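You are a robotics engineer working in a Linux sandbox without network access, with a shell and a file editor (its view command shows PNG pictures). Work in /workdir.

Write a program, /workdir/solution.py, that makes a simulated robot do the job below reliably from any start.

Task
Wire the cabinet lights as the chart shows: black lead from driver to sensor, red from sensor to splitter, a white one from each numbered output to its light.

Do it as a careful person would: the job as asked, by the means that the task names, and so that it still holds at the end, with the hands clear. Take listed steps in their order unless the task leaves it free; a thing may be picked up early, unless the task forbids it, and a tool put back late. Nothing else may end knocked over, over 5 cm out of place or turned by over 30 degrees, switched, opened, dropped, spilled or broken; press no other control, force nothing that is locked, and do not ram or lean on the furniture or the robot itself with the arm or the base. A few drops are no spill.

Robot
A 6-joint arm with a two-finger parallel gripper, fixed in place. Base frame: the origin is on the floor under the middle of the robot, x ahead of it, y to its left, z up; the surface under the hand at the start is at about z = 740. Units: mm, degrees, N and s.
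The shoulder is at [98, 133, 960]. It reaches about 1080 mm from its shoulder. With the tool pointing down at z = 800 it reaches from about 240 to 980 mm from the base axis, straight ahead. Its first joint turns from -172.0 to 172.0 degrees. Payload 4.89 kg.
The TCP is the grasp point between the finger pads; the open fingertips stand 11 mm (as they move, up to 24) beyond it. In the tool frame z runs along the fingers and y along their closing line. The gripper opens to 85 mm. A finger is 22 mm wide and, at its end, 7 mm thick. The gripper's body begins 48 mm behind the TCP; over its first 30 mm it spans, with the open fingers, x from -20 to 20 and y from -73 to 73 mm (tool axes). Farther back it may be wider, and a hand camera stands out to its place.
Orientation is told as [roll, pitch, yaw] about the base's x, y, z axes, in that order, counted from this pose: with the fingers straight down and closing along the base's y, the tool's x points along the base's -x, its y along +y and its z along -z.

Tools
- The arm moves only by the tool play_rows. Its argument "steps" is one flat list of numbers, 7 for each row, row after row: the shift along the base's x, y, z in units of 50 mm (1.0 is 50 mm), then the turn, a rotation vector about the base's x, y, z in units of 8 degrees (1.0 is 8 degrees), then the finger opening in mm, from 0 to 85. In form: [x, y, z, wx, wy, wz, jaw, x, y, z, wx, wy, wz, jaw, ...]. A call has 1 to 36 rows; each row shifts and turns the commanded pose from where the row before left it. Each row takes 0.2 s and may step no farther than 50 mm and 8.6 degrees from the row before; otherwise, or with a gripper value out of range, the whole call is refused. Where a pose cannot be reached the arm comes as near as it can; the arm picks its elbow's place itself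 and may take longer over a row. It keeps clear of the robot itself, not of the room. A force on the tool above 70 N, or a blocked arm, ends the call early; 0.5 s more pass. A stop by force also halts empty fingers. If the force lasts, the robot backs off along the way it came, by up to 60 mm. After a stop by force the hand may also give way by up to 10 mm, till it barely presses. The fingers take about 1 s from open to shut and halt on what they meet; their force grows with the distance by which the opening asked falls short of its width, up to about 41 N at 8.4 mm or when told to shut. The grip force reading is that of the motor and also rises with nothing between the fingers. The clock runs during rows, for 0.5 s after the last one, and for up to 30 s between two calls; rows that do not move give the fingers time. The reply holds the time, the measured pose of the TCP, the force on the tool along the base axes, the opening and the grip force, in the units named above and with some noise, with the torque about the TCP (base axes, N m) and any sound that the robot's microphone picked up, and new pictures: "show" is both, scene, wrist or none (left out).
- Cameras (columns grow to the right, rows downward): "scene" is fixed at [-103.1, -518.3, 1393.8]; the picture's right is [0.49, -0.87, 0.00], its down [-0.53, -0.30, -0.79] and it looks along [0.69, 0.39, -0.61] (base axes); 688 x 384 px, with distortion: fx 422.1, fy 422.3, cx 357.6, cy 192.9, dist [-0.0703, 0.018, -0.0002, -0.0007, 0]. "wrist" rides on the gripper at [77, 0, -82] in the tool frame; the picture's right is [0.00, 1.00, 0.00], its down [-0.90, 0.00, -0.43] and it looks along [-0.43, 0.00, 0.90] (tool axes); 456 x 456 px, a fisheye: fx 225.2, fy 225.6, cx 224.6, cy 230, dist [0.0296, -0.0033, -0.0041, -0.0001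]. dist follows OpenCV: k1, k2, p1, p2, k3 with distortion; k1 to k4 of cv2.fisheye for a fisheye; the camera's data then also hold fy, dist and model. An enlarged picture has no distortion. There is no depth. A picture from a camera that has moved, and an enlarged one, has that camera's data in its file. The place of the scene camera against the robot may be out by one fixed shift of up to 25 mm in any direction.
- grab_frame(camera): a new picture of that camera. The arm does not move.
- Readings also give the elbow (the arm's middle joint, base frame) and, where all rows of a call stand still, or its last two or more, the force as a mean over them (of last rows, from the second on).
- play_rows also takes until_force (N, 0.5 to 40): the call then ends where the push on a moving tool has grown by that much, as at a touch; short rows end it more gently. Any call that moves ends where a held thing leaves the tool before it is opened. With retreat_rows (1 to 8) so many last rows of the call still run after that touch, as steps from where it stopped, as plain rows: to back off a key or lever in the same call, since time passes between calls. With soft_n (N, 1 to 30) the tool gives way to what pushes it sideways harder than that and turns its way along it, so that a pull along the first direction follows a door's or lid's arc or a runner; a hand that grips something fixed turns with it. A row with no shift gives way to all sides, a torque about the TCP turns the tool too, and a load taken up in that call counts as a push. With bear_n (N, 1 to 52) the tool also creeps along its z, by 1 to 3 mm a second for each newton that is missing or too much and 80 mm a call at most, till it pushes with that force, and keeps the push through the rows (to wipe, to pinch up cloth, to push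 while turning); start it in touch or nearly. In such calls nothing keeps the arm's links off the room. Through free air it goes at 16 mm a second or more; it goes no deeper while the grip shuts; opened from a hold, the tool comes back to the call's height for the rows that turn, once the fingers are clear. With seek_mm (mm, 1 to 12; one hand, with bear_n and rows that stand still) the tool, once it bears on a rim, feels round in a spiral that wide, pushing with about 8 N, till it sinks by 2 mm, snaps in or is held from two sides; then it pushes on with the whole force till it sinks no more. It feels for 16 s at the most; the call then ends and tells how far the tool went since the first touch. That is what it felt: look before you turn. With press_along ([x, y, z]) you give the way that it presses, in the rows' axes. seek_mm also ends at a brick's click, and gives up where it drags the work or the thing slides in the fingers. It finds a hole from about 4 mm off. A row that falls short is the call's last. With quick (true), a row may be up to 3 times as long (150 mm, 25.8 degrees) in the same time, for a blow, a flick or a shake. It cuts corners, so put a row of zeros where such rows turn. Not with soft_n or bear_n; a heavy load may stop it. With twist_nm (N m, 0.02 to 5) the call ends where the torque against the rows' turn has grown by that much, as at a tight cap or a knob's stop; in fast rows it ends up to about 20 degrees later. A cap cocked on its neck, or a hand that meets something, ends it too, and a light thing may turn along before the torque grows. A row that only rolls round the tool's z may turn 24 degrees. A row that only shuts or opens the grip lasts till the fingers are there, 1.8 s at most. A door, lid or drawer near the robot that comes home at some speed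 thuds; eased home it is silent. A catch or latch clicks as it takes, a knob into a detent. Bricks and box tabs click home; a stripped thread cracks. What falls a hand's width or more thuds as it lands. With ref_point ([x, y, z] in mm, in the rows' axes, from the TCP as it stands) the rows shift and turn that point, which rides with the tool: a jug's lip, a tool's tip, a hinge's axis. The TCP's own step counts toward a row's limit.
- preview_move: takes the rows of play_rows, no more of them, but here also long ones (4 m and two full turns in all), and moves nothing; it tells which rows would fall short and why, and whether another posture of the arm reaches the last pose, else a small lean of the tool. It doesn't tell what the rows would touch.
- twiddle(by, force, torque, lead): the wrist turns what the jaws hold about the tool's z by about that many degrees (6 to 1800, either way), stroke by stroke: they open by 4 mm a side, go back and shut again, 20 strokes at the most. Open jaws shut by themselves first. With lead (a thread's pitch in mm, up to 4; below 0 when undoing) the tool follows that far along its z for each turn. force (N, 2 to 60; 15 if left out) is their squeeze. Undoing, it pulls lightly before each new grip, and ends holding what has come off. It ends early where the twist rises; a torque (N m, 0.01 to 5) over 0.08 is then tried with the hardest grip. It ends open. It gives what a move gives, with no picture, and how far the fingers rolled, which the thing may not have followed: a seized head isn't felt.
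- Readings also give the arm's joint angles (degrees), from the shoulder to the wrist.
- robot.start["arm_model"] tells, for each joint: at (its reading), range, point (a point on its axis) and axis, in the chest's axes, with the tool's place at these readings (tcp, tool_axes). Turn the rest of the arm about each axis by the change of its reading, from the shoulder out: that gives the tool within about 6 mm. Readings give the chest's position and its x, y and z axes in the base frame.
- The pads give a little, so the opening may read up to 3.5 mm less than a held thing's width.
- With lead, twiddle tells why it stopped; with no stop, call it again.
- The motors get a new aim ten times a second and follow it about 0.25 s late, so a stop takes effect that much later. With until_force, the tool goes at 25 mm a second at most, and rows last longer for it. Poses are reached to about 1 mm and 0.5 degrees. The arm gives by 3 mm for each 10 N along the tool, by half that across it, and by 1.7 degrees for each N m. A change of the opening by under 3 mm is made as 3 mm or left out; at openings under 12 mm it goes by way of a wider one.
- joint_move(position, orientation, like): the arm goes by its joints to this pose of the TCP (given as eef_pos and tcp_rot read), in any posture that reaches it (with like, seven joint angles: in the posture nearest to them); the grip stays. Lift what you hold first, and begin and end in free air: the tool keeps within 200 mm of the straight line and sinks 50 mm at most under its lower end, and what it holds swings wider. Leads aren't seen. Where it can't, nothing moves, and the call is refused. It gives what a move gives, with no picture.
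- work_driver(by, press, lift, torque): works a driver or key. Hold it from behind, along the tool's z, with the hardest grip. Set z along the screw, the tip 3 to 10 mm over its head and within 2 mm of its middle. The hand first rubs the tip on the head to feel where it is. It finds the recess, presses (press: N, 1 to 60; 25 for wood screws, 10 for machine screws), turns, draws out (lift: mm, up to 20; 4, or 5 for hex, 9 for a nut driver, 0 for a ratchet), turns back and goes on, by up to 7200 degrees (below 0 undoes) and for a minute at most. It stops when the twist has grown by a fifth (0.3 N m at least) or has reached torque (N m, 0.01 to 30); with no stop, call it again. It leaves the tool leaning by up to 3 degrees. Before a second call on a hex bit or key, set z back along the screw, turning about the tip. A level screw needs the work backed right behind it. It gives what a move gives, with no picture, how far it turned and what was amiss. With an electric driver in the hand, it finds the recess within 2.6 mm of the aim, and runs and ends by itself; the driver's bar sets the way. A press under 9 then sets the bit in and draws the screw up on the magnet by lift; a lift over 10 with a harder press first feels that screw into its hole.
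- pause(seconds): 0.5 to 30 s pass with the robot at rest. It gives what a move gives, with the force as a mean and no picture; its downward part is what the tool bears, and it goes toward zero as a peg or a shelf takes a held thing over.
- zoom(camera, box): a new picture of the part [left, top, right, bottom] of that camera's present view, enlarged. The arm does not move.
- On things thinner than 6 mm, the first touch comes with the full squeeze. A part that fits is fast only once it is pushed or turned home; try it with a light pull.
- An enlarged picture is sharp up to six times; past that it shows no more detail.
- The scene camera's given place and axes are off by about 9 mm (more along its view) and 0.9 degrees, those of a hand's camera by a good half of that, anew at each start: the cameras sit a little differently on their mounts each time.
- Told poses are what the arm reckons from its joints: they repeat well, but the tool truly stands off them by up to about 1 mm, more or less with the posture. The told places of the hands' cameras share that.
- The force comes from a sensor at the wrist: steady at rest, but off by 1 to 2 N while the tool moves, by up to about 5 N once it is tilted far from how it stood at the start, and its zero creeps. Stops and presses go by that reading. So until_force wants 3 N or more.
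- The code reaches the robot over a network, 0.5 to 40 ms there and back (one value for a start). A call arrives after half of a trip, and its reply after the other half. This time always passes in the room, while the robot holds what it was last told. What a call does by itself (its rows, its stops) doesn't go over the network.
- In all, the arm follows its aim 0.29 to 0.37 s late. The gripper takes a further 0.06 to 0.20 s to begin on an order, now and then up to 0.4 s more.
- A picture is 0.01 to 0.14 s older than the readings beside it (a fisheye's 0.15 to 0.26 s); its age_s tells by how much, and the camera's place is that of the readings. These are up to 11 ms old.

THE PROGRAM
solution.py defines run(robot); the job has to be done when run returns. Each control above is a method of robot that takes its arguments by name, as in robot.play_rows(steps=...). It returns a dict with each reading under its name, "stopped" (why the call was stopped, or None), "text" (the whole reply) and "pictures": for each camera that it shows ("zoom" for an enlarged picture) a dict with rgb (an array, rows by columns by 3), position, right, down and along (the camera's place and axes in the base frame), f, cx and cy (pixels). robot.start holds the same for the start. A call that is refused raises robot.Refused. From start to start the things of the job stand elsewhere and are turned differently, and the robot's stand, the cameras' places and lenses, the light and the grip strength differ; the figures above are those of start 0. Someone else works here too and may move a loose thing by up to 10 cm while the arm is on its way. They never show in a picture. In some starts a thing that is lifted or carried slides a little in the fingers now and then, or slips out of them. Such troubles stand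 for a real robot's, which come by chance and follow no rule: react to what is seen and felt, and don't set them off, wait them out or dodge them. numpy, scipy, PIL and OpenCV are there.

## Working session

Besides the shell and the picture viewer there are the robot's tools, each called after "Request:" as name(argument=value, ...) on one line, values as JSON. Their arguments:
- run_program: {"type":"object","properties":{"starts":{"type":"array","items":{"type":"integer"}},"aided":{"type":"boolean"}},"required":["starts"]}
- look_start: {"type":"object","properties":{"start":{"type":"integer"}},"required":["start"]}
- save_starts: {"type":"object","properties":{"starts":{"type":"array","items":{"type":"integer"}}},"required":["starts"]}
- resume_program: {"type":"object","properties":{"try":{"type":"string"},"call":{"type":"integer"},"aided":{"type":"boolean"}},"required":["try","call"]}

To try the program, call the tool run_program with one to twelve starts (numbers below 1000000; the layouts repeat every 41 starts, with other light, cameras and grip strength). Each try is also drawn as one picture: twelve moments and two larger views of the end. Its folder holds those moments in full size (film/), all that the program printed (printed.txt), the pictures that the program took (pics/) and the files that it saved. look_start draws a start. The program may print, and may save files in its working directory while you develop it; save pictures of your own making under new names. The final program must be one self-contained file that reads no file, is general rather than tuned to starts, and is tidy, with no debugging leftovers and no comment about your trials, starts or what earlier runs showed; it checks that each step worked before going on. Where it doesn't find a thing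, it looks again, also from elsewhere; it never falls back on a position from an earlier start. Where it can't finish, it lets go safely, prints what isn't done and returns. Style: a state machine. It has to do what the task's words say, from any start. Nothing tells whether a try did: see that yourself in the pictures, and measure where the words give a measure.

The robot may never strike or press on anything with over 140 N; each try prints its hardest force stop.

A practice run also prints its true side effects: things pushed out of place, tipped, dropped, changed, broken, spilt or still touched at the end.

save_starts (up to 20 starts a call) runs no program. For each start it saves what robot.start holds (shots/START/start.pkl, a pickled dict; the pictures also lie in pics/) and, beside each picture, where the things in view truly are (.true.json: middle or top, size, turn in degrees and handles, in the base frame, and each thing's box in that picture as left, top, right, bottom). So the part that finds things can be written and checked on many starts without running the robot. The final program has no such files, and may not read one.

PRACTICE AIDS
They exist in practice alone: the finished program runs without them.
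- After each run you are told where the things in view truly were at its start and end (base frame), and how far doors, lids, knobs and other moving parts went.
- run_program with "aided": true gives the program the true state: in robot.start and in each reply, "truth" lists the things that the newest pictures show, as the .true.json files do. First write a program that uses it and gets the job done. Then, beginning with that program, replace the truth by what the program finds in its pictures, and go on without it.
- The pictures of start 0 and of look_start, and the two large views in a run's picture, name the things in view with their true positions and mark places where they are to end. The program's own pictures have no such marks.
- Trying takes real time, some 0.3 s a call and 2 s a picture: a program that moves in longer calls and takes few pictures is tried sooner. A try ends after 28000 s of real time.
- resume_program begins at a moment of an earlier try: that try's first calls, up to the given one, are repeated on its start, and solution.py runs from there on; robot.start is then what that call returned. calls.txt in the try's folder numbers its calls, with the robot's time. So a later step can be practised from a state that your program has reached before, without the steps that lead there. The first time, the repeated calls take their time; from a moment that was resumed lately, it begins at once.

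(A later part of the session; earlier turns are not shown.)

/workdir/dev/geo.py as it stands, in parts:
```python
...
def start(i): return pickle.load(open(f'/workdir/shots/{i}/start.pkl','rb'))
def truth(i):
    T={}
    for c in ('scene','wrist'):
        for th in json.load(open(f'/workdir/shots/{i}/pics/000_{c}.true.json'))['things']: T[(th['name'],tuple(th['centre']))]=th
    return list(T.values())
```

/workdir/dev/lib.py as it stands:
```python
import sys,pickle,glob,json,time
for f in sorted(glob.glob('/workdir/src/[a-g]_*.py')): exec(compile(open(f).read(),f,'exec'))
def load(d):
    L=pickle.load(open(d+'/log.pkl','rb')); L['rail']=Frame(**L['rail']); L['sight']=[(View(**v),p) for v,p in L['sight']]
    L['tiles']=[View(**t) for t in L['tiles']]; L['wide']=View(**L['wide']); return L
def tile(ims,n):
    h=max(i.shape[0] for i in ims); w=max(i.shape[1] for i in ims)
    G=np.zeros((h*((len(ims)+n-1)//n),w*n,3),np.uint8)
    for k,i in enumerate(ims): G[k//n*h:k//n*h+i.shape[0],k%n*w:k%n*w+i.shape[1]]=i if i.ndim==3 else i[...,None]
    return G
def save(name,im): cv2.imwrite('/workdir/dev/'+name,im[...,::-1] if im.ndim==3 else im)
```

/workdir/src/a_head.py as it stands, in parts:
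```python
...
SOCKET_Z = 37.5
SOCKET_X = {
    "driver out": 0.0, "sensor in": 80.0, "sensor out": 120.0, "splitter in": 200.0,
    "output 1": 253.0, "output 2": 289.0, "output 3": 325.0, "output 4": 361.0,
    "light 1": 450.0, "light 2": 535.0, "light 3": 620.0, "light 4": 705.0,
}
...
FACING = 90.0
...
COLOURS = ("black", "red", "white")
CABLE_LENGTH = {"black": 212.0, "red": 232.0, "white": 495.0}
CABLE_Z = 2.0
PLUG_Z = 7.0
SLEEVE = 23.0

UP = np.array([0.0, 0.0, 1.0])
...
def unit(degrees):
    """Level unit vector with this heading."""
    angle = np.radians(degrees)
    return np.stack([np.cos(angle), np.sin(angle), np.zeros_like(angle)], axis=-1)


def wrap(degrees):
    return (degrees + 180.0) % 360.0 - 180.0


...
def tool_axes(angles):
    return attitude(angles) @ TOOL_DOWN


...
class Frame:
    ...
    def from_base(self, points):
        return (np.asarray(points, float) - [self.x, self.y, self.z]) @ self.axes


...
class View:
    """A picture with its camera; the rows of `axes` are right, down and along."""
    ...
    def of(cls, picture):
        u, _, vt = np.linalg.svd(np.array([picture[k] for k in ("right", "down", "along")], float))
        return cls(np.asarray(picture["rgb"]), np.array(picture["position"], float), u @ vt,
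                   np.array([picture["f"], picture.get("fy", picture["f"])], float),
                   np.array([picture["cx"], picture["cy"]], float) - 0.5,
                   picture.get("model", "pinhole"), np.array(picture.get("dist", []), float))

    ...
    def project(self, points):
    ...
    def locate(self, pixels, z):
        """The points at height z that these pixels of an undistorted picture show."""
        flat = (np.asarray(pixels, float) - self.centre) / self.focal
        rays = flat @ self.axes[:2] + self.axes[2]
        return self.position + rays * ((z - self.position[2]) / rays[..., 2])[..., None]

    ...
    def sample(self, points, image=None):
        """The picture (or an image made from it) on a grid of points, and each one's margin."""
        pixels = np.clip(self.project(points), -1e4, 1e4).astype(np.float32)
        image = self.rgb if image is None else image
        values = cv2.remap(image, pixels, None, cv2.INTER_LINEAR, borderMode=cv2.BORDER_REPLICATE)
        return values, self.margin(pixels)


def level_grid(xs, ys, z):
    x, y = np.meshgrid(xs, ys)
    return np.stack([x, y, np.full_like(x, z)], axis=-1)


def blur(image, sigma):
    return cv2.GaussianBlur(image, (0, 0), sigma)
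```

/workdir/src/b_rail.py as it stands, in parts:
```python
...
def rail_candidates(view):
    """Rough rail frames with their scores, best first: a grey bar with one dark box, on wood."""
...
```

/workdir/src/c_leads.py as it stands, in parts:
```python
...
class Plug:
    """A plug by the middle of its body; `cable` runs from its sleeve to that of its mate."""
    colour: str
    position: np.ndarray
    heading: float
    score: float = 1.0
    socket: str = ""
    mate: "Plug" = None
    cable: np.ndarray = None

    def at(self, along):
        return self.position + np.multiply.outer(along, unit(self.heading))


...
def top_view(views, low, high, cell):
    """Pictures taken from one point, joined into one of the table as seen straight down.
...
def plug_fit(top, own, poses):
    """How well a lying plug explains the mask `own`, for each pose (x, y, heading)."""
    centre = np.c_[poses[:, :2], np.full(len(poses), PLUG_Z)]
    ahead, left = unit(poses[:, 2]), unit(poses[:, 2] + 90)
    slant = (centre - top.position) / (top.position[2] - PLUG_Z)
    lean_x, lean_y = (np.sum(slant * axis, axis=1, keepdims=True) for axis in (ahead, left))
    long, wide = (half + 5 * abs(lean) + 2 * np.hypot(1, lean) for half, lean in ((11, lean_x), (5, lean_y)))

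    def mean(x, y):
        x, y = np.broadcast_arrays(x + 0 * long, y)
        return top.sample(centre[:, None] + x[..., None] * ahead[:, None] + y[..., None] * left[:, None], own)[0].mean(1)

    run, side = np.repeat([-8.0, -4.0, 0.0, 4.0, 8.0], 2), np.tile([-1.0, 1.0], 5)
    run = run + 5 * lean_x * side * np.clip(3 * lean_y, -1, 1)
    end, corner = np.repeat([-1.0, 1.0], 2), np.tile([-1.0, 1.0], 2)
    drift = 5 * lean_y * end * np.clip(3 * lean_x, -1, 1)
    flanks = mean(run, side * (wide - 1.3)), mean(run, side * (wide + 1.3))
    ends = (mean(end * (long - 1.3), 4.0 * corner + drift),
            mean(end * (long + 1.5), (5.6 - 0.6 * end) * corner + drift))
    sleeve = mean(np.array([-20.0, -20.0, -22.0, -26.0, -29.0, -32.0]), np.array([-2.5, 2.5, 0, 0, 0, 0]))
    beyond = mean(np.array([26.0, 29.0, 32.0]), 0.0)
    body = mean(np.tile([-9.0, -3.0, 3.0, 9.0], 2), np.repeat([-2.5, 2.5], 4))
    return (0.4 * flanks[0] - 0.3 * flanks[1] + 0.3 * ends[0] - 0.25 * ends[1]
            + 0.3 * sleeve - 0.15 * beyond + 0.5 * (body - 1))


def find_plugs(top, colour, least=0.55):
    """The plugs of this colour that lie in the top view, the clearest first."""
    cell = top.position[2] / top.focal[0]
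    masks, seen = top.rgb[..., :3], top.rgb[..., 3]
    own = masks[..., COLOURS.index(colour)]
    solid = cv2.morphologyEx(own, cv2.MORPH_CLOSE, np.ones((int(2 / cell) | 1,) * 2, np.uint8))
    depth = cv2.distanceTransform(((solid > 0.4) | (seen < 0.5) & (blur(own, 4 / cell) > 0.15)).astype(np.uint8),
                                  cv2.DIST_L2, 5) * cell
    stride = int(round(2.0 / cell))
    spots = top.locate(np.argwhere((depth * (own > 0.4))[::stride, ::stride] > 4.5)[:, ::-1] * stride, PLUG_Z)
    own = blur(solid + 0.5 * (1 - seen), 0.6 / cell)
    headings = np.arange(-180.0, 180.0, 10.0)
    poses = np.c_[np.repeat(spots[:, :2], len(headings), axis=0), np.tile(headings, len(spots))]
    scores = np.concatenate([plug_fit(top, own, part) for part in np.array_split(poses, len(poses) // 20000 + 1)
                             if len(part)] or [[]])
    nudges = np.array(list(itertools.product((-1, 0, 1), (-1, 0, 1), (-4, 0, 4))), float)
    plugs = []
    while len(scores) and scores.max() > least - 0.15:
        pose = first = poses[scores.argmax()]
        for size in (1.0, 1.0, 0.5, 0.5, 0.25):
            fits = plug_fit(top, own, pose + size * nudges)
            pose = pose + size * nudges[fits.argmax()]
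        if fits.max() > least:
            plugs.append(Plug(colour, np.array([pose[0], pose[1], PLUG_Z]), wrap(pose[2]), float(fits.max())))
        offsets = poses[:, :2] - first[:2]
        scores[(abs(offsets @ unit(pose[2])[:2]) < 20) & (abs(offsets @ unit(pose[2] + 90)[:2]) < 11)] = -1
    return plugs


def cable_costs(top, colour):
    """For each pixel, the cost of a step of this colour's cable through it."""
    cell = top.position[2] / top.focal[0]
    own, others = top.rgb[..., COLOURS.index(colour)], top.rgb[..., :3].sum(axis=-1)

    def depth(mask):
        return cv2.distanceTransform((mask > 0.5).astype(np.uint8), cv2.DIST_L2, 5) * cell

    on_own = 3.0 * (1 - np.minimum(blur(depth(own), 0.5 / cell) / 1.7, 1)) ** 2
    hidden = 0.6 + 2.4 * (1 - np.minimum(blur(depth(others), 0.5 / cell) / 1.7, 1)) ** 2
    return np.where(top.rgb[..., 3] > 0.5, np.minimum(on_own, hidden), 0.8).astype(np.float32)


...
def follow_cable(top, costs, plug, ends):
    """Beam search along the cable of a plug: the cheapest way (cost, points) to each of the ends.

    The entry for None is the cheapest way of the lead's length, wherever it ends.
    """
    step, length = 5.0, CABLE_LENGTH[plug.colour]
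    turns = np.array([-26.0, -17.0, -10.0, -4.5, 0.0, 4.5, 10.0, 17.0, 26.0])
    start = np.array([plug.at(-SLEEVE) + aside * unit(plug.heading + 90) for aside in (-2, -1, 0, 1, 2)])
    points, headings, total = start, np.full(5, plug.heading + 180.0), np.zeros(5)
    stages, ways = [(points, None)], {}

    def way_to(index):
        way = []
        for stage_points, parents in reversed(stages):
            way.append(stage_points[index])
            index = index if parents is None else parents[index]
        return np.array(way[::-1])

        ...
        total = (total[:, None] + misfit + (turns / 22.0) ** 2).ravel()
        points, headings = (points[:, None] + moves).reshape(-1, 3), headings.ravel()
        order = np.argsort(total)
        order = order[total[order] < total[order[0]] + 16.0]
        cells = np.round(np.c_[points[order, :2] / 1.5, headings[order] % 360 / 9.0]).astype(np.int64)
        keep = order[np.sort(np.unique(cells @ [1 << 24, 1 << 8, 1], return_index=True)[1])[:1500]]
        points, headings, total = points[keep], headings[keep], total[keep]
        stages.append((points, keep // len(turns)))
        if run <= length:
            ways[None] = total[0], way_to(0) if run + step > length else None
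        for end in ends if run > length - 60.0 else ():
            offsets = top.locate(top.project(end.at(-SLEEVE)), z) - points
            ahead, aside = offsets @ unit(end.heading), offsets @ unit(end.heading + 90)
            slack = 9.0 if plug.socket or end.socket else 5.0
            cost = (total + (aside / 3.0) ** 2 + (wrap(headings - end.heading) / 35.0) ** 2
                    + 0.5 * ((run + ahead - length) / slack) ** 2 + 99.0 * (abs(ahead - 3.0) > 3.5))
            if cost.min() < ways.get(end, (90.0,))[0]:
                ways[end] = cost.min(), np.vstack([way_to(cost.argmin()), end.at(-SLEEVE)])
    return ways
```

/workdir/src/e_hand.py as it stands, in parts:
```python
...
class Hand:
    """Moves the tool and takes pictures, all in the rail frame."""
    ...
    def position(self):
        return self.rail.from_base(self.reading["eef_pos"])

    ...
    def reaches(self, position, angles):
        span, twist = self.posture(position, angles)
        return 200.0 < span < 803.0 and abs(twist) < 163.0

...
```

```bash
cd /workdir/dev; cat > r1.py <<'E'
exec(open('lib.py').read())
import geo
class R: pass
rails={}
for i in range(41):
    r=R(); r.start=geo.start(i); h=Hand(r)
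    h.rail=rail_candidates(View.of(r.start['pictures']['scene']))[0][1]; rails[i]=h.rail.__dict__
    def need(x):
        for roll,pitch in [(0,0),(10,0),(-10,0),(15,0),(-15,0),(20,0),(-20,0),(25,0),(-25,0),(30,0),(-30,0),(20,-10),(-20,-10)]:
            a=(90,roll,pitch); z=tool_axes(a)[:,2]
            if h.reaches(np.array([x,-15,37.5])-19*z,a): return (roll,pitch)
    T=np.array([h.rail.from_base(t['centre']) for t in geo.truth(i) if 'plug' in t['name']])
    n={k:need(x) for k,x in SOCKET_X.items()}
    print(i,h.rail.from_base([0,0,0])[:2].round(),round(h.rail.heading),{k:v for k,v in n.items() if v!=(0,0)},np.sort(T[:,1])[::-1][:3].round(),round(T[:,1].min()),round(T[:,0].min()),round(T[:,0].max()))
pickle.dump(rails,open('rails2.pkl','wb'))
E
python r1.py
```

```text
0 [ 660. -649.] -132 {} [-34. -35. -39.] -262 17 674
1 [ 780. -524.] -90 {} [-18. -31. -31.] -171 -67 651
2 [ 708. -684.] -180 {'driver out': (10, 0)} [-43. -43. -50.] -194 -50 743
3 [ 546. -718.] -135 {} [ -1. -25. -50.] -168 -50 737
4 [ 660. -700.] -180 {'driver out': (10, 0)} [  1.  -8. -13.] -171 -32 764
5 [ 647. -675.] -178 {} [ -5. -46. -68.] -181 -148 637
6 [ 423. -849.] -88 {} [-31. -40. -51.] -216 -63 684
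7 [ 700. -572.] -180 {} [ -9. -29. -32.] -239 -53 617
8 [ 626. -594.] -178 {} [-35. -48. -49.] -208 -106 674
9 [ 822. -575.] 178 {'driver out': (15, 0)} [  9.  -4. -44.] -125 -68 638
10 [ 748. -572.] -180 {} [-12. -21. -24.] -97 -68 787
11 [ 772. -652.] -180 {'driver out': (15, 0)} [  8. -12. -20.] -156 -83 643
12 [ 767. -543.] -135 {} [17. 17.  3.] -131 -27 759
13 [ 764. -564.] -180 {} [-33. -34. -47.] -227 -75 603
14 [ 700. -588.] -180 {} [29. 25. 10.] -153 -83 670
15 [ 652. -612.] -180 {} [-20. -23. -28.] -187 -45 742
16 [ 740. -596.] -180 {} [-45. -50. -62.] -210 -80 637
17 [ 563. -803.] -135 {'driver out': (10, 0)} [11. -1. -8.] -203 -17 786
18 [ 836. -500.] -90 {'driver out': (10, 0)} [  1.  -0. -19.] -219 -13 668
19 [ 756. -636.] -180 {'driver out': (10, 0)} [-24. -35. -45.] -198 -95 691
20 [-132. -556.] 0 {'light 4': (-15, 0)} [ 10. -14. -17.] -165 -114 696
21 [ 708. -588.] -180 {} [ 19. -18. -24.] -143 -77 724
22 [ 719. -670.] -178 {'driver out': (10, 0)} [-20. -34. -57.] -156 -20 706
23 [ 804. -516.] -180 {} [-3. -5. -9.] -175 -46 681
24 [ 756. -628.] -180 {'driver out': (10, 0)} [34. 22. 20.] -87 -14 717
25 [ 646. -699.] -178 {} [-19. -47. -56.] -185 -60 674
26 [ 700. -565.] -178 {} [ -8. -26. -31.] -165 -9 731
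27 [ 698. -613.] -178 {} [-26. -51. -65.] -212 -132 728
28 [ 756. -644.] -180 {'driver out': (10, 0)} [-40. -46. -57.] -184 -37 699
29 [ 596. -588.] -180 {} [-22. -33. -41.] -219 -102 685
30 [ 676. -692.] -90 {'driver out': (10, 0)} [19.  3. -0.] -176 -21 717
31 [ 796. -660.] -180 {'driver out': (25, 0), 'sensor in': (10, 0)} [  5. -15. -21.] -130 -50 685
32 [ 676. -484.] -180 {} [29. 15.  6.] -126 -43 596
33 [ 708. -580.] -90 {} [35. 10.  8.] -150 -46 758
34 [ 820. -548.] -180 {'driver out': (10, 0)} [  9.  -2. -33.] -147 -59 779
35 [ 660. -548.] -180 {} [17. -5. -5.] -233 -45 701
36 [ 668. -548.] -180 {} [  5.   3. -16.] -210 -77 649
37 [ 684. -524.] -180 {} [ 37.  -2. -19.] -176 -55 677
38 [ 116. -718.] -135 {'light 4': (-10, 0)} [-6. -6. -7.] -211 -62 662
39 [ 796. -508.] -180 {} [  6. -10. -10.] -107 -99 693
40 [ 732. -508.] -180 {} [ 7. -2. -3.] -231 -40 694
```

```bash
cd /workdir; python - <<'E'
s=open('src/c_leads.py').read()
a=s.index('def find_plugs'); b=s.index('def cable_costs')
s=s[:a]+'''def find_plugs(top, colour):
    """The plugs of this colour that lie in the top view, the clearest first."""
    cell = top.position[2] / top.focal[0]
    own, seen = top.rgb[..., COLOURS.index(colour)], top.rgb[..., 3]
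    own = cv2.morphologyEx(own, cv2.MORPH_CLOSE, np.ones((int(2 / cell) | 1,) * 2, np.uint8))
    solid = (own > 0.4) | (seen < 0.5) & (blur(own, 4 / cell) > 0.15)
    depth = cv2.distanceTransform(solid.astype(np.uint8), cv2.DIST_L2, 5) * cell * (own > 0.4)
    stride = int(round(2.0 / cell))
    spots = top.locate(np.argwhere(depth[::stride, ::stride] > 4.5)[:, ::-1] * stride, PLUG_Z)
    if not len(spots):
        return []
    own = blur(own + 0.5 * (1 - seen), 0.6 / cell)
    headings = np.arange(-180.0, 180.0, 10.0)
    poses = np.c_[np.repeat(spots[:, :2], len(headings), axis=0), np.tile(headings, len(spots))]
    scores = np.concatenate([plug_fit(top, own, part) for part in np.array_split(poses, len(poses) // 20000 + 1)])
    nudges = np.array(list(itertools.product((-1, 0, 1), (-1, 0, 1), (-4, 0, 4))), float)

    def settle(pose):
        for size in (1.0, 1.0, 1.0, 0.5, 0.5, 0.25):
            fits = plug_fit(top, own, pose + size * nudges)
            pose = pose + size * nudges[fits.argmax()]
        return Plug(colour, np.array([pose[0], pose[1], PLUG_Z]), wrap(pose[2]), float(fits.max()))

    plugs = []
    while scores.max() > 0.3:
        pose = poses[scores.argmax()]
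        plug, reverse = sorted((settle(pose), settle(pose + [0, 0, 180])), key=lambda p: -p.score)
        plug.reverse = reverse if reverse.score > plug.score - 0.15 else None
        plugs.append(plug)
        offsets = poses[:, :2] - pose[:2]
        scores[(abs(offsets @ unit(pose[2])[:2]) < 20) & (abs(offsets @ unit(pose[2] + 90)[:2]) < 11)] = -1
    return sorted((p for p in plugs if p.score > 0.42), key=lambda p: -p.score)


'''+s[b:]
s=s.replace('''    """A plug by the middle of its body; `cable` runs from its sleeve to that of its mate."""''','''    """A plug by the middle of its body; `cable` runs from its sleeve to that of its mate.

    `reverse` is the same plug read the other way round, where the picture allows that too.
    """''')
s=s.replace('''    mate: "Plug" = None
    cable: np.ndarray = None
''','''    name: object = field(default_factory=object)
    reverse: "Plug" = None
    mate: "Plug" = None
    cable: np.ndarray = None
    margin: float = 0.0

    @classmethod
    def seated(cls, colour, socket, name):
        return cls(colour, np.array([SOCKET_X[socket], -BODY, SOCKET_Z]), FACING, socket=socket, name=name)
''')
s=s.replace('''        if run <= length:
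            ways[None] = total[0], way_to(0) if run + step > length else None
''','''        if run <= length < run + step:
            ways[None] = total[0], way_to(0)
''')
s+='''def pairings(items):
    """All ways to split the items into pairs; of an odd number, one is paired with None."""
    items = list(items) + [None] * (len(items) % 2)
    if not items:
        yield []
    for other in items[1:]:
        for rest in pairings([item for item in items[1:] if item is not other]):
            yield [(items[0], other)] + rest


def pair_up(top, costs, plugs, doubts):
    """Give each plug its mate and cable, by the cheapest set of traced cables.

    `doubts` holds what earlier looks said against each pair of names; it is brought up to date.
    """
    readings = {reading: plug for plug in plugs for reading in (plug, plug.reverse) if reading}
    best = {}
    for start, plug in readings.items():
        ends = [end for end, other in readings.items() if other is not plug and not other.socket]
        for end, (cost, way) in follow_cable(top, costs, start, ends).items():
            other = readings.get(end)
            cost += 30.0 * (plug.score - start.score + (other.score - end.score if end else 0.0))
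            if cost < best.get((plug, other), (np.inf,))[0]:
                best[plug, other], best[other, plug] = (cost, start, way), (cost, end, way[::-1])

    def price(a, b):
        traced = best[a, b][0] if (a, b) in best else 100.0 + 900.0 * bool(a.socket and b.socket)
        return traced + (doubts.get(frozenset((a.name, b.name)), 0.0) if b else 0.0)

    ranked = sorted(((sum(price(*pair) for pair in pairs), pairs) for pairs in pairings(plugs)), key=lambda r: r[0])
    least, chosen = ranked[0]
    for total, pairs in reversed(ranked):
        doubts.update({frozenset((a.name, b.name)): min(0.7 * (total - least), 20.0) for a, b in pairs if b})
    for pair in chosen:
        margin = next((total - least for total, pairs in ranked if pair not in pairs), np.inf)
        for plug, mate in (pair, pair[::-1]):
            if plug:
                _, reading, plug.cable = best.get((plug, mate), best[plug, None])
                plug.position, plug.heading = reading.position, reading.heading
                plug.mate, plug.margin = mate, margin if (plug, mate) in best else 0.0


'''
open('src/c_leads.py','w').write(s)
s=open('src/a_head.py').read()
s=s.replace('''{"black": 212.0, "red": 232.0, "white": 495.0}''','''{"black": 212.0, "red": 235.0, "white": 500.0}''').replace('''SLEEVE = 23.0
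''','''BODY = 13.0
SLEEVE = 23.0
''')
open('src/a_head.py','w').write(s)
E
cd dev; cat > p2.py <<'E'
exec(open('lib.py').read())
ims=[]
for d in sorted(glob.glob('../runs/010*')):
    L=load(d); n=int(d.split('start')[1]); t0=time.time()
    top=top_view(L['tiles'],(-200,-290),(900,10),0.5); t1=time.time()
    im=(top.rgb[...,:3]@np.array([[60,120,255],[255,40,40],[255,255,255]])*.5).clip(0,255).astype(np.uint8).copy()
    out=[]
    for c,k in zip(COLOURS,(2,2,8)):
        P=find_plugs(top,c)[:k]; costs=cable_costs(top,c); pair_up(top,costs,P,{})
        for p in P:
            if abs(p.heading)<90: continue
            out.append(c[0]+'%.0f/%.0f y%.0f %s'%(p.margin,np.linalg.norm(np.diff(p.cable,axis=0),axis=1).sum(),p.position[1],'R' if p.reverse else ''))
            cv2.polylines(im,[top.project(p.cable).astype(np.int32)],False,tuple(int(v) for v in np.random.randint(60,256,3)),2)
    print(n,round(time.time()-t1,2),' | '.join(out))
    ims.append(cv2.resize(im,None,fx=.5,fy=.5,interpolation=cv2.INTER_AREA))
save('t.png',tile(ims[2:],1))
E
python p2.py
```

```text
0 2.01 binf/212 y-38  | rinf/236 y-21  | w183/500 y-105  | w89/500 y-150  | w134/500 y-243  | w89/500 y-184 
10 1.99 binf/212 y-38  | rinf/236 y-48  | w131/501 y-39  | w175/500 y-26  | w131/500 y-99  | w175/500 y-202 
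22 2.19 binf/213 y-68  | rinf/235 y-88  | w190/500 y-107  | w190/500 y-209  | w191/500 y-142  | w190/500 y-167 
24 2.2 binf/215 y-46  | rinf/235 y-84  | w96/500 y-135  | w97/500 y-44  | w94/500 y-242  | w0/500 y-14  | w0/500 y-27 
31 1.89 binf/215 y-69  | rinf/235 y-49  | w191/500 y-35  | w191/500 y-145  | w190/501 y-102  | w190/500 y-196 
36 2.02 binf/215 y-23  | rinf/235 y-167  | w184/500 y-43  | w188/500 y-237  | w184/500 y-21  | w186/500 y-121 
40 2.16 binf/213 y-55  | rinf/235 y-19  | w192/500 y-19  | w153/501 y-212  | w192/500 y-91  | w153/500 y-134 
7 2.37 binf/215 y-33  | rinf/241 y-73  | w190/500 y-142  | w126/507 y-183  | w190/500 y-242  | w126/500 y-11 
```

```bash
cd /workdir/dev; cat > p3.py <<'E'
exec(open('lib.py').read())
L=load('../runs/010_start24'); top=top_view(L['tiles'],(-200,-290),(900,10),0.5)
own=top.rgb[...,2]
P=find_plugs(top,'white')
for p in P: print(p.position.round(1),round(p.heading),round(p.score,2),p.reverse and p.reverse.score)
g=level_grid(np.arange(430,560,0.2),np.arange(5,-60,-0.2),0)
t=max(L['tiles'],key=lambda t:t.sample(g)[1].mean())
save('t.png',tile([t.sample(g)[0],(top.sample(g,own)[0]*255).astype(np.uint8)],2))
E
python p3.py
```

```text
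[  34. -135.    7.] -180 0.96 None
[150.9 -43.6   7. ] 177 0.95 None
[ 179.8 -241.6    7. ] -173 0.92 None
[ 569.7 -121.5    7. ] 1 0.91 None
[686.8 -39.4   7. ] 0 0.9 None
[-46.1 -13.6   7. ] 176 0.9 None
[491.1 -26.7   7. ] 166 0.74 None
[ 710.7 -169.2    7. ] 4 0.67 None
```

View /workdir/dev/t.png

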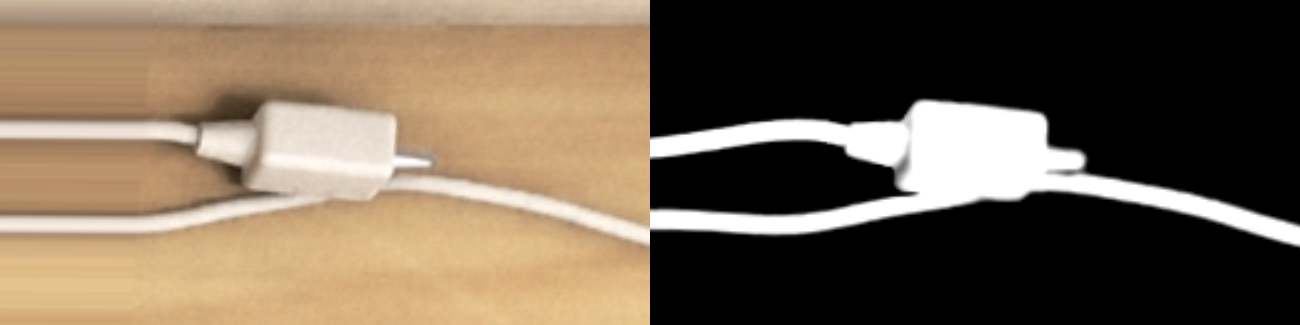

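```bash
cd /workdir; python - <<'E'
s=open('src/c_leads.py').read()
s=s.replace('''for each pose (x, y, heading)."""''','''for each pose (x, y, heading, added width)."""''')
s=s.replace('''((11, lean_x), (5, lean_y)))
''','''((11, lean_x), (5, lean_y)))
    wide = wide + np.clip(poses[:, 3:], -1.0, 3.0)
''')
s=s.replace('''+ 0.5 * (body - 1))''','''+ 0.5 * (body - 1) - 0.02 * abs(poses[:, 3]))''')
s=s.replace('''    headings = np.arange(-180.0, 180.0, 10.0)
    poses = np.c_[np.repeat(spots[:, :2], len(headings), axis=0), np.tile(headings, len(spots))]
''','''    poses = np.array([(x, y, heading, 0.0) for x, y, _ in spots for heading in range(-180, 180, 10)])
''')
s=s.replace("(-4, 0, 4))), float)","(-5, 0, 5), (-1, 0, 1))), float)").replace("(1.0, 1.0, 1.0, 0.5, 0.5, 0.25)","(2.0, 1.0, 1.0, 0.5, 0.5, 0.25)")
s=s.replace("pose + [0, 0, 180]","pose + [0, 0, 180, 0]").replace("plug.score - 0.15","plug.score - 0.25")
s=s.replace('''    start = np.array([plug.at(-SLEEVE) + aside * unit(plug.heading + 90) for aside in (-2, -1, 0, 1, 2)])
    points, headings, total = start, np.full(5, plug.heading + 180.0), np.zeros(5)
''','''    aside = np.arange(-4.5, 5.0, 1.5)
    points = plug.at(-SLEEVE) + aside[:, None] * unit(plug.heading + 90)
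    headings, total = np.full(len(aside), plug.heading + 180.0), (aside / 3.0) ** 2
''')
open('src/c_leads.py','w').write(s)
E
cd dev; python p3.py; python p2.py
```

```text
[  34. -135.    7.] -180 0.96 None
[150.9 -43.6   7. ] 178 0.95 None
[ 179.8 -241.6    7. ] -172 0.92 None
[ 569.7 -121.5    7. ] 0 0.91 None
[-46.1 -13.6   7. ] 176 0.9 None
[686.8 -39.7   7. ] 0 0.9 None
[491.6 -26.7   7. ] -6 0.78 0.7470462274551392
[ 710.9 -169.2    7. ] 5 0.76 None
0 2.21 binf/212 y-38  | rinf/235 y-21  | w183/500 y-105  | w88/500 y-150  | w133/500 y-243  | w88/501 y-184 
10 2.3 binf/215 y-38 R | rinf/236 y-49  | w130/500 y-39  | w130/500 y-99  | w175/507 y-26  | w175/501 y-202 
22 2.27 binf/213 y-67  | rinf/235 y-88  | w170/500 y-107  | w189/500 y-209  | w190/506 y-142  | w170/500 y-167 
24 2.46 binf/215 y-46  | rinf/235 y-84  | w190/500 y-135  | w190/500 y-44  | w188/500 y-242  | w188/501 y-14 
31 2.69 binf/215 y-69  | rinf/235 y-49  | w190/500 y-145  | w154/500 y-35  | w154/501 y-102  | w190/505 y-196 
36 1.99 binf/215 y-23  | rinf/235 y-167  | w183/500 y-43  | w185/500 y-121  | w187/500 y-237  | w183/500 y-21 
40 2.86 binf/213 y-55  | rinf/235 y-19  | w193/500 y-91  | w192/500 y-19  | w148/500 y-212  | w148/500 y-134 
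7 2.97 binf/212 y-33  | rinf/236 y-73  | w190/500 y-142  | w125/500 y-183  | w189/500 y-242  | w125/500 y-12 R
```

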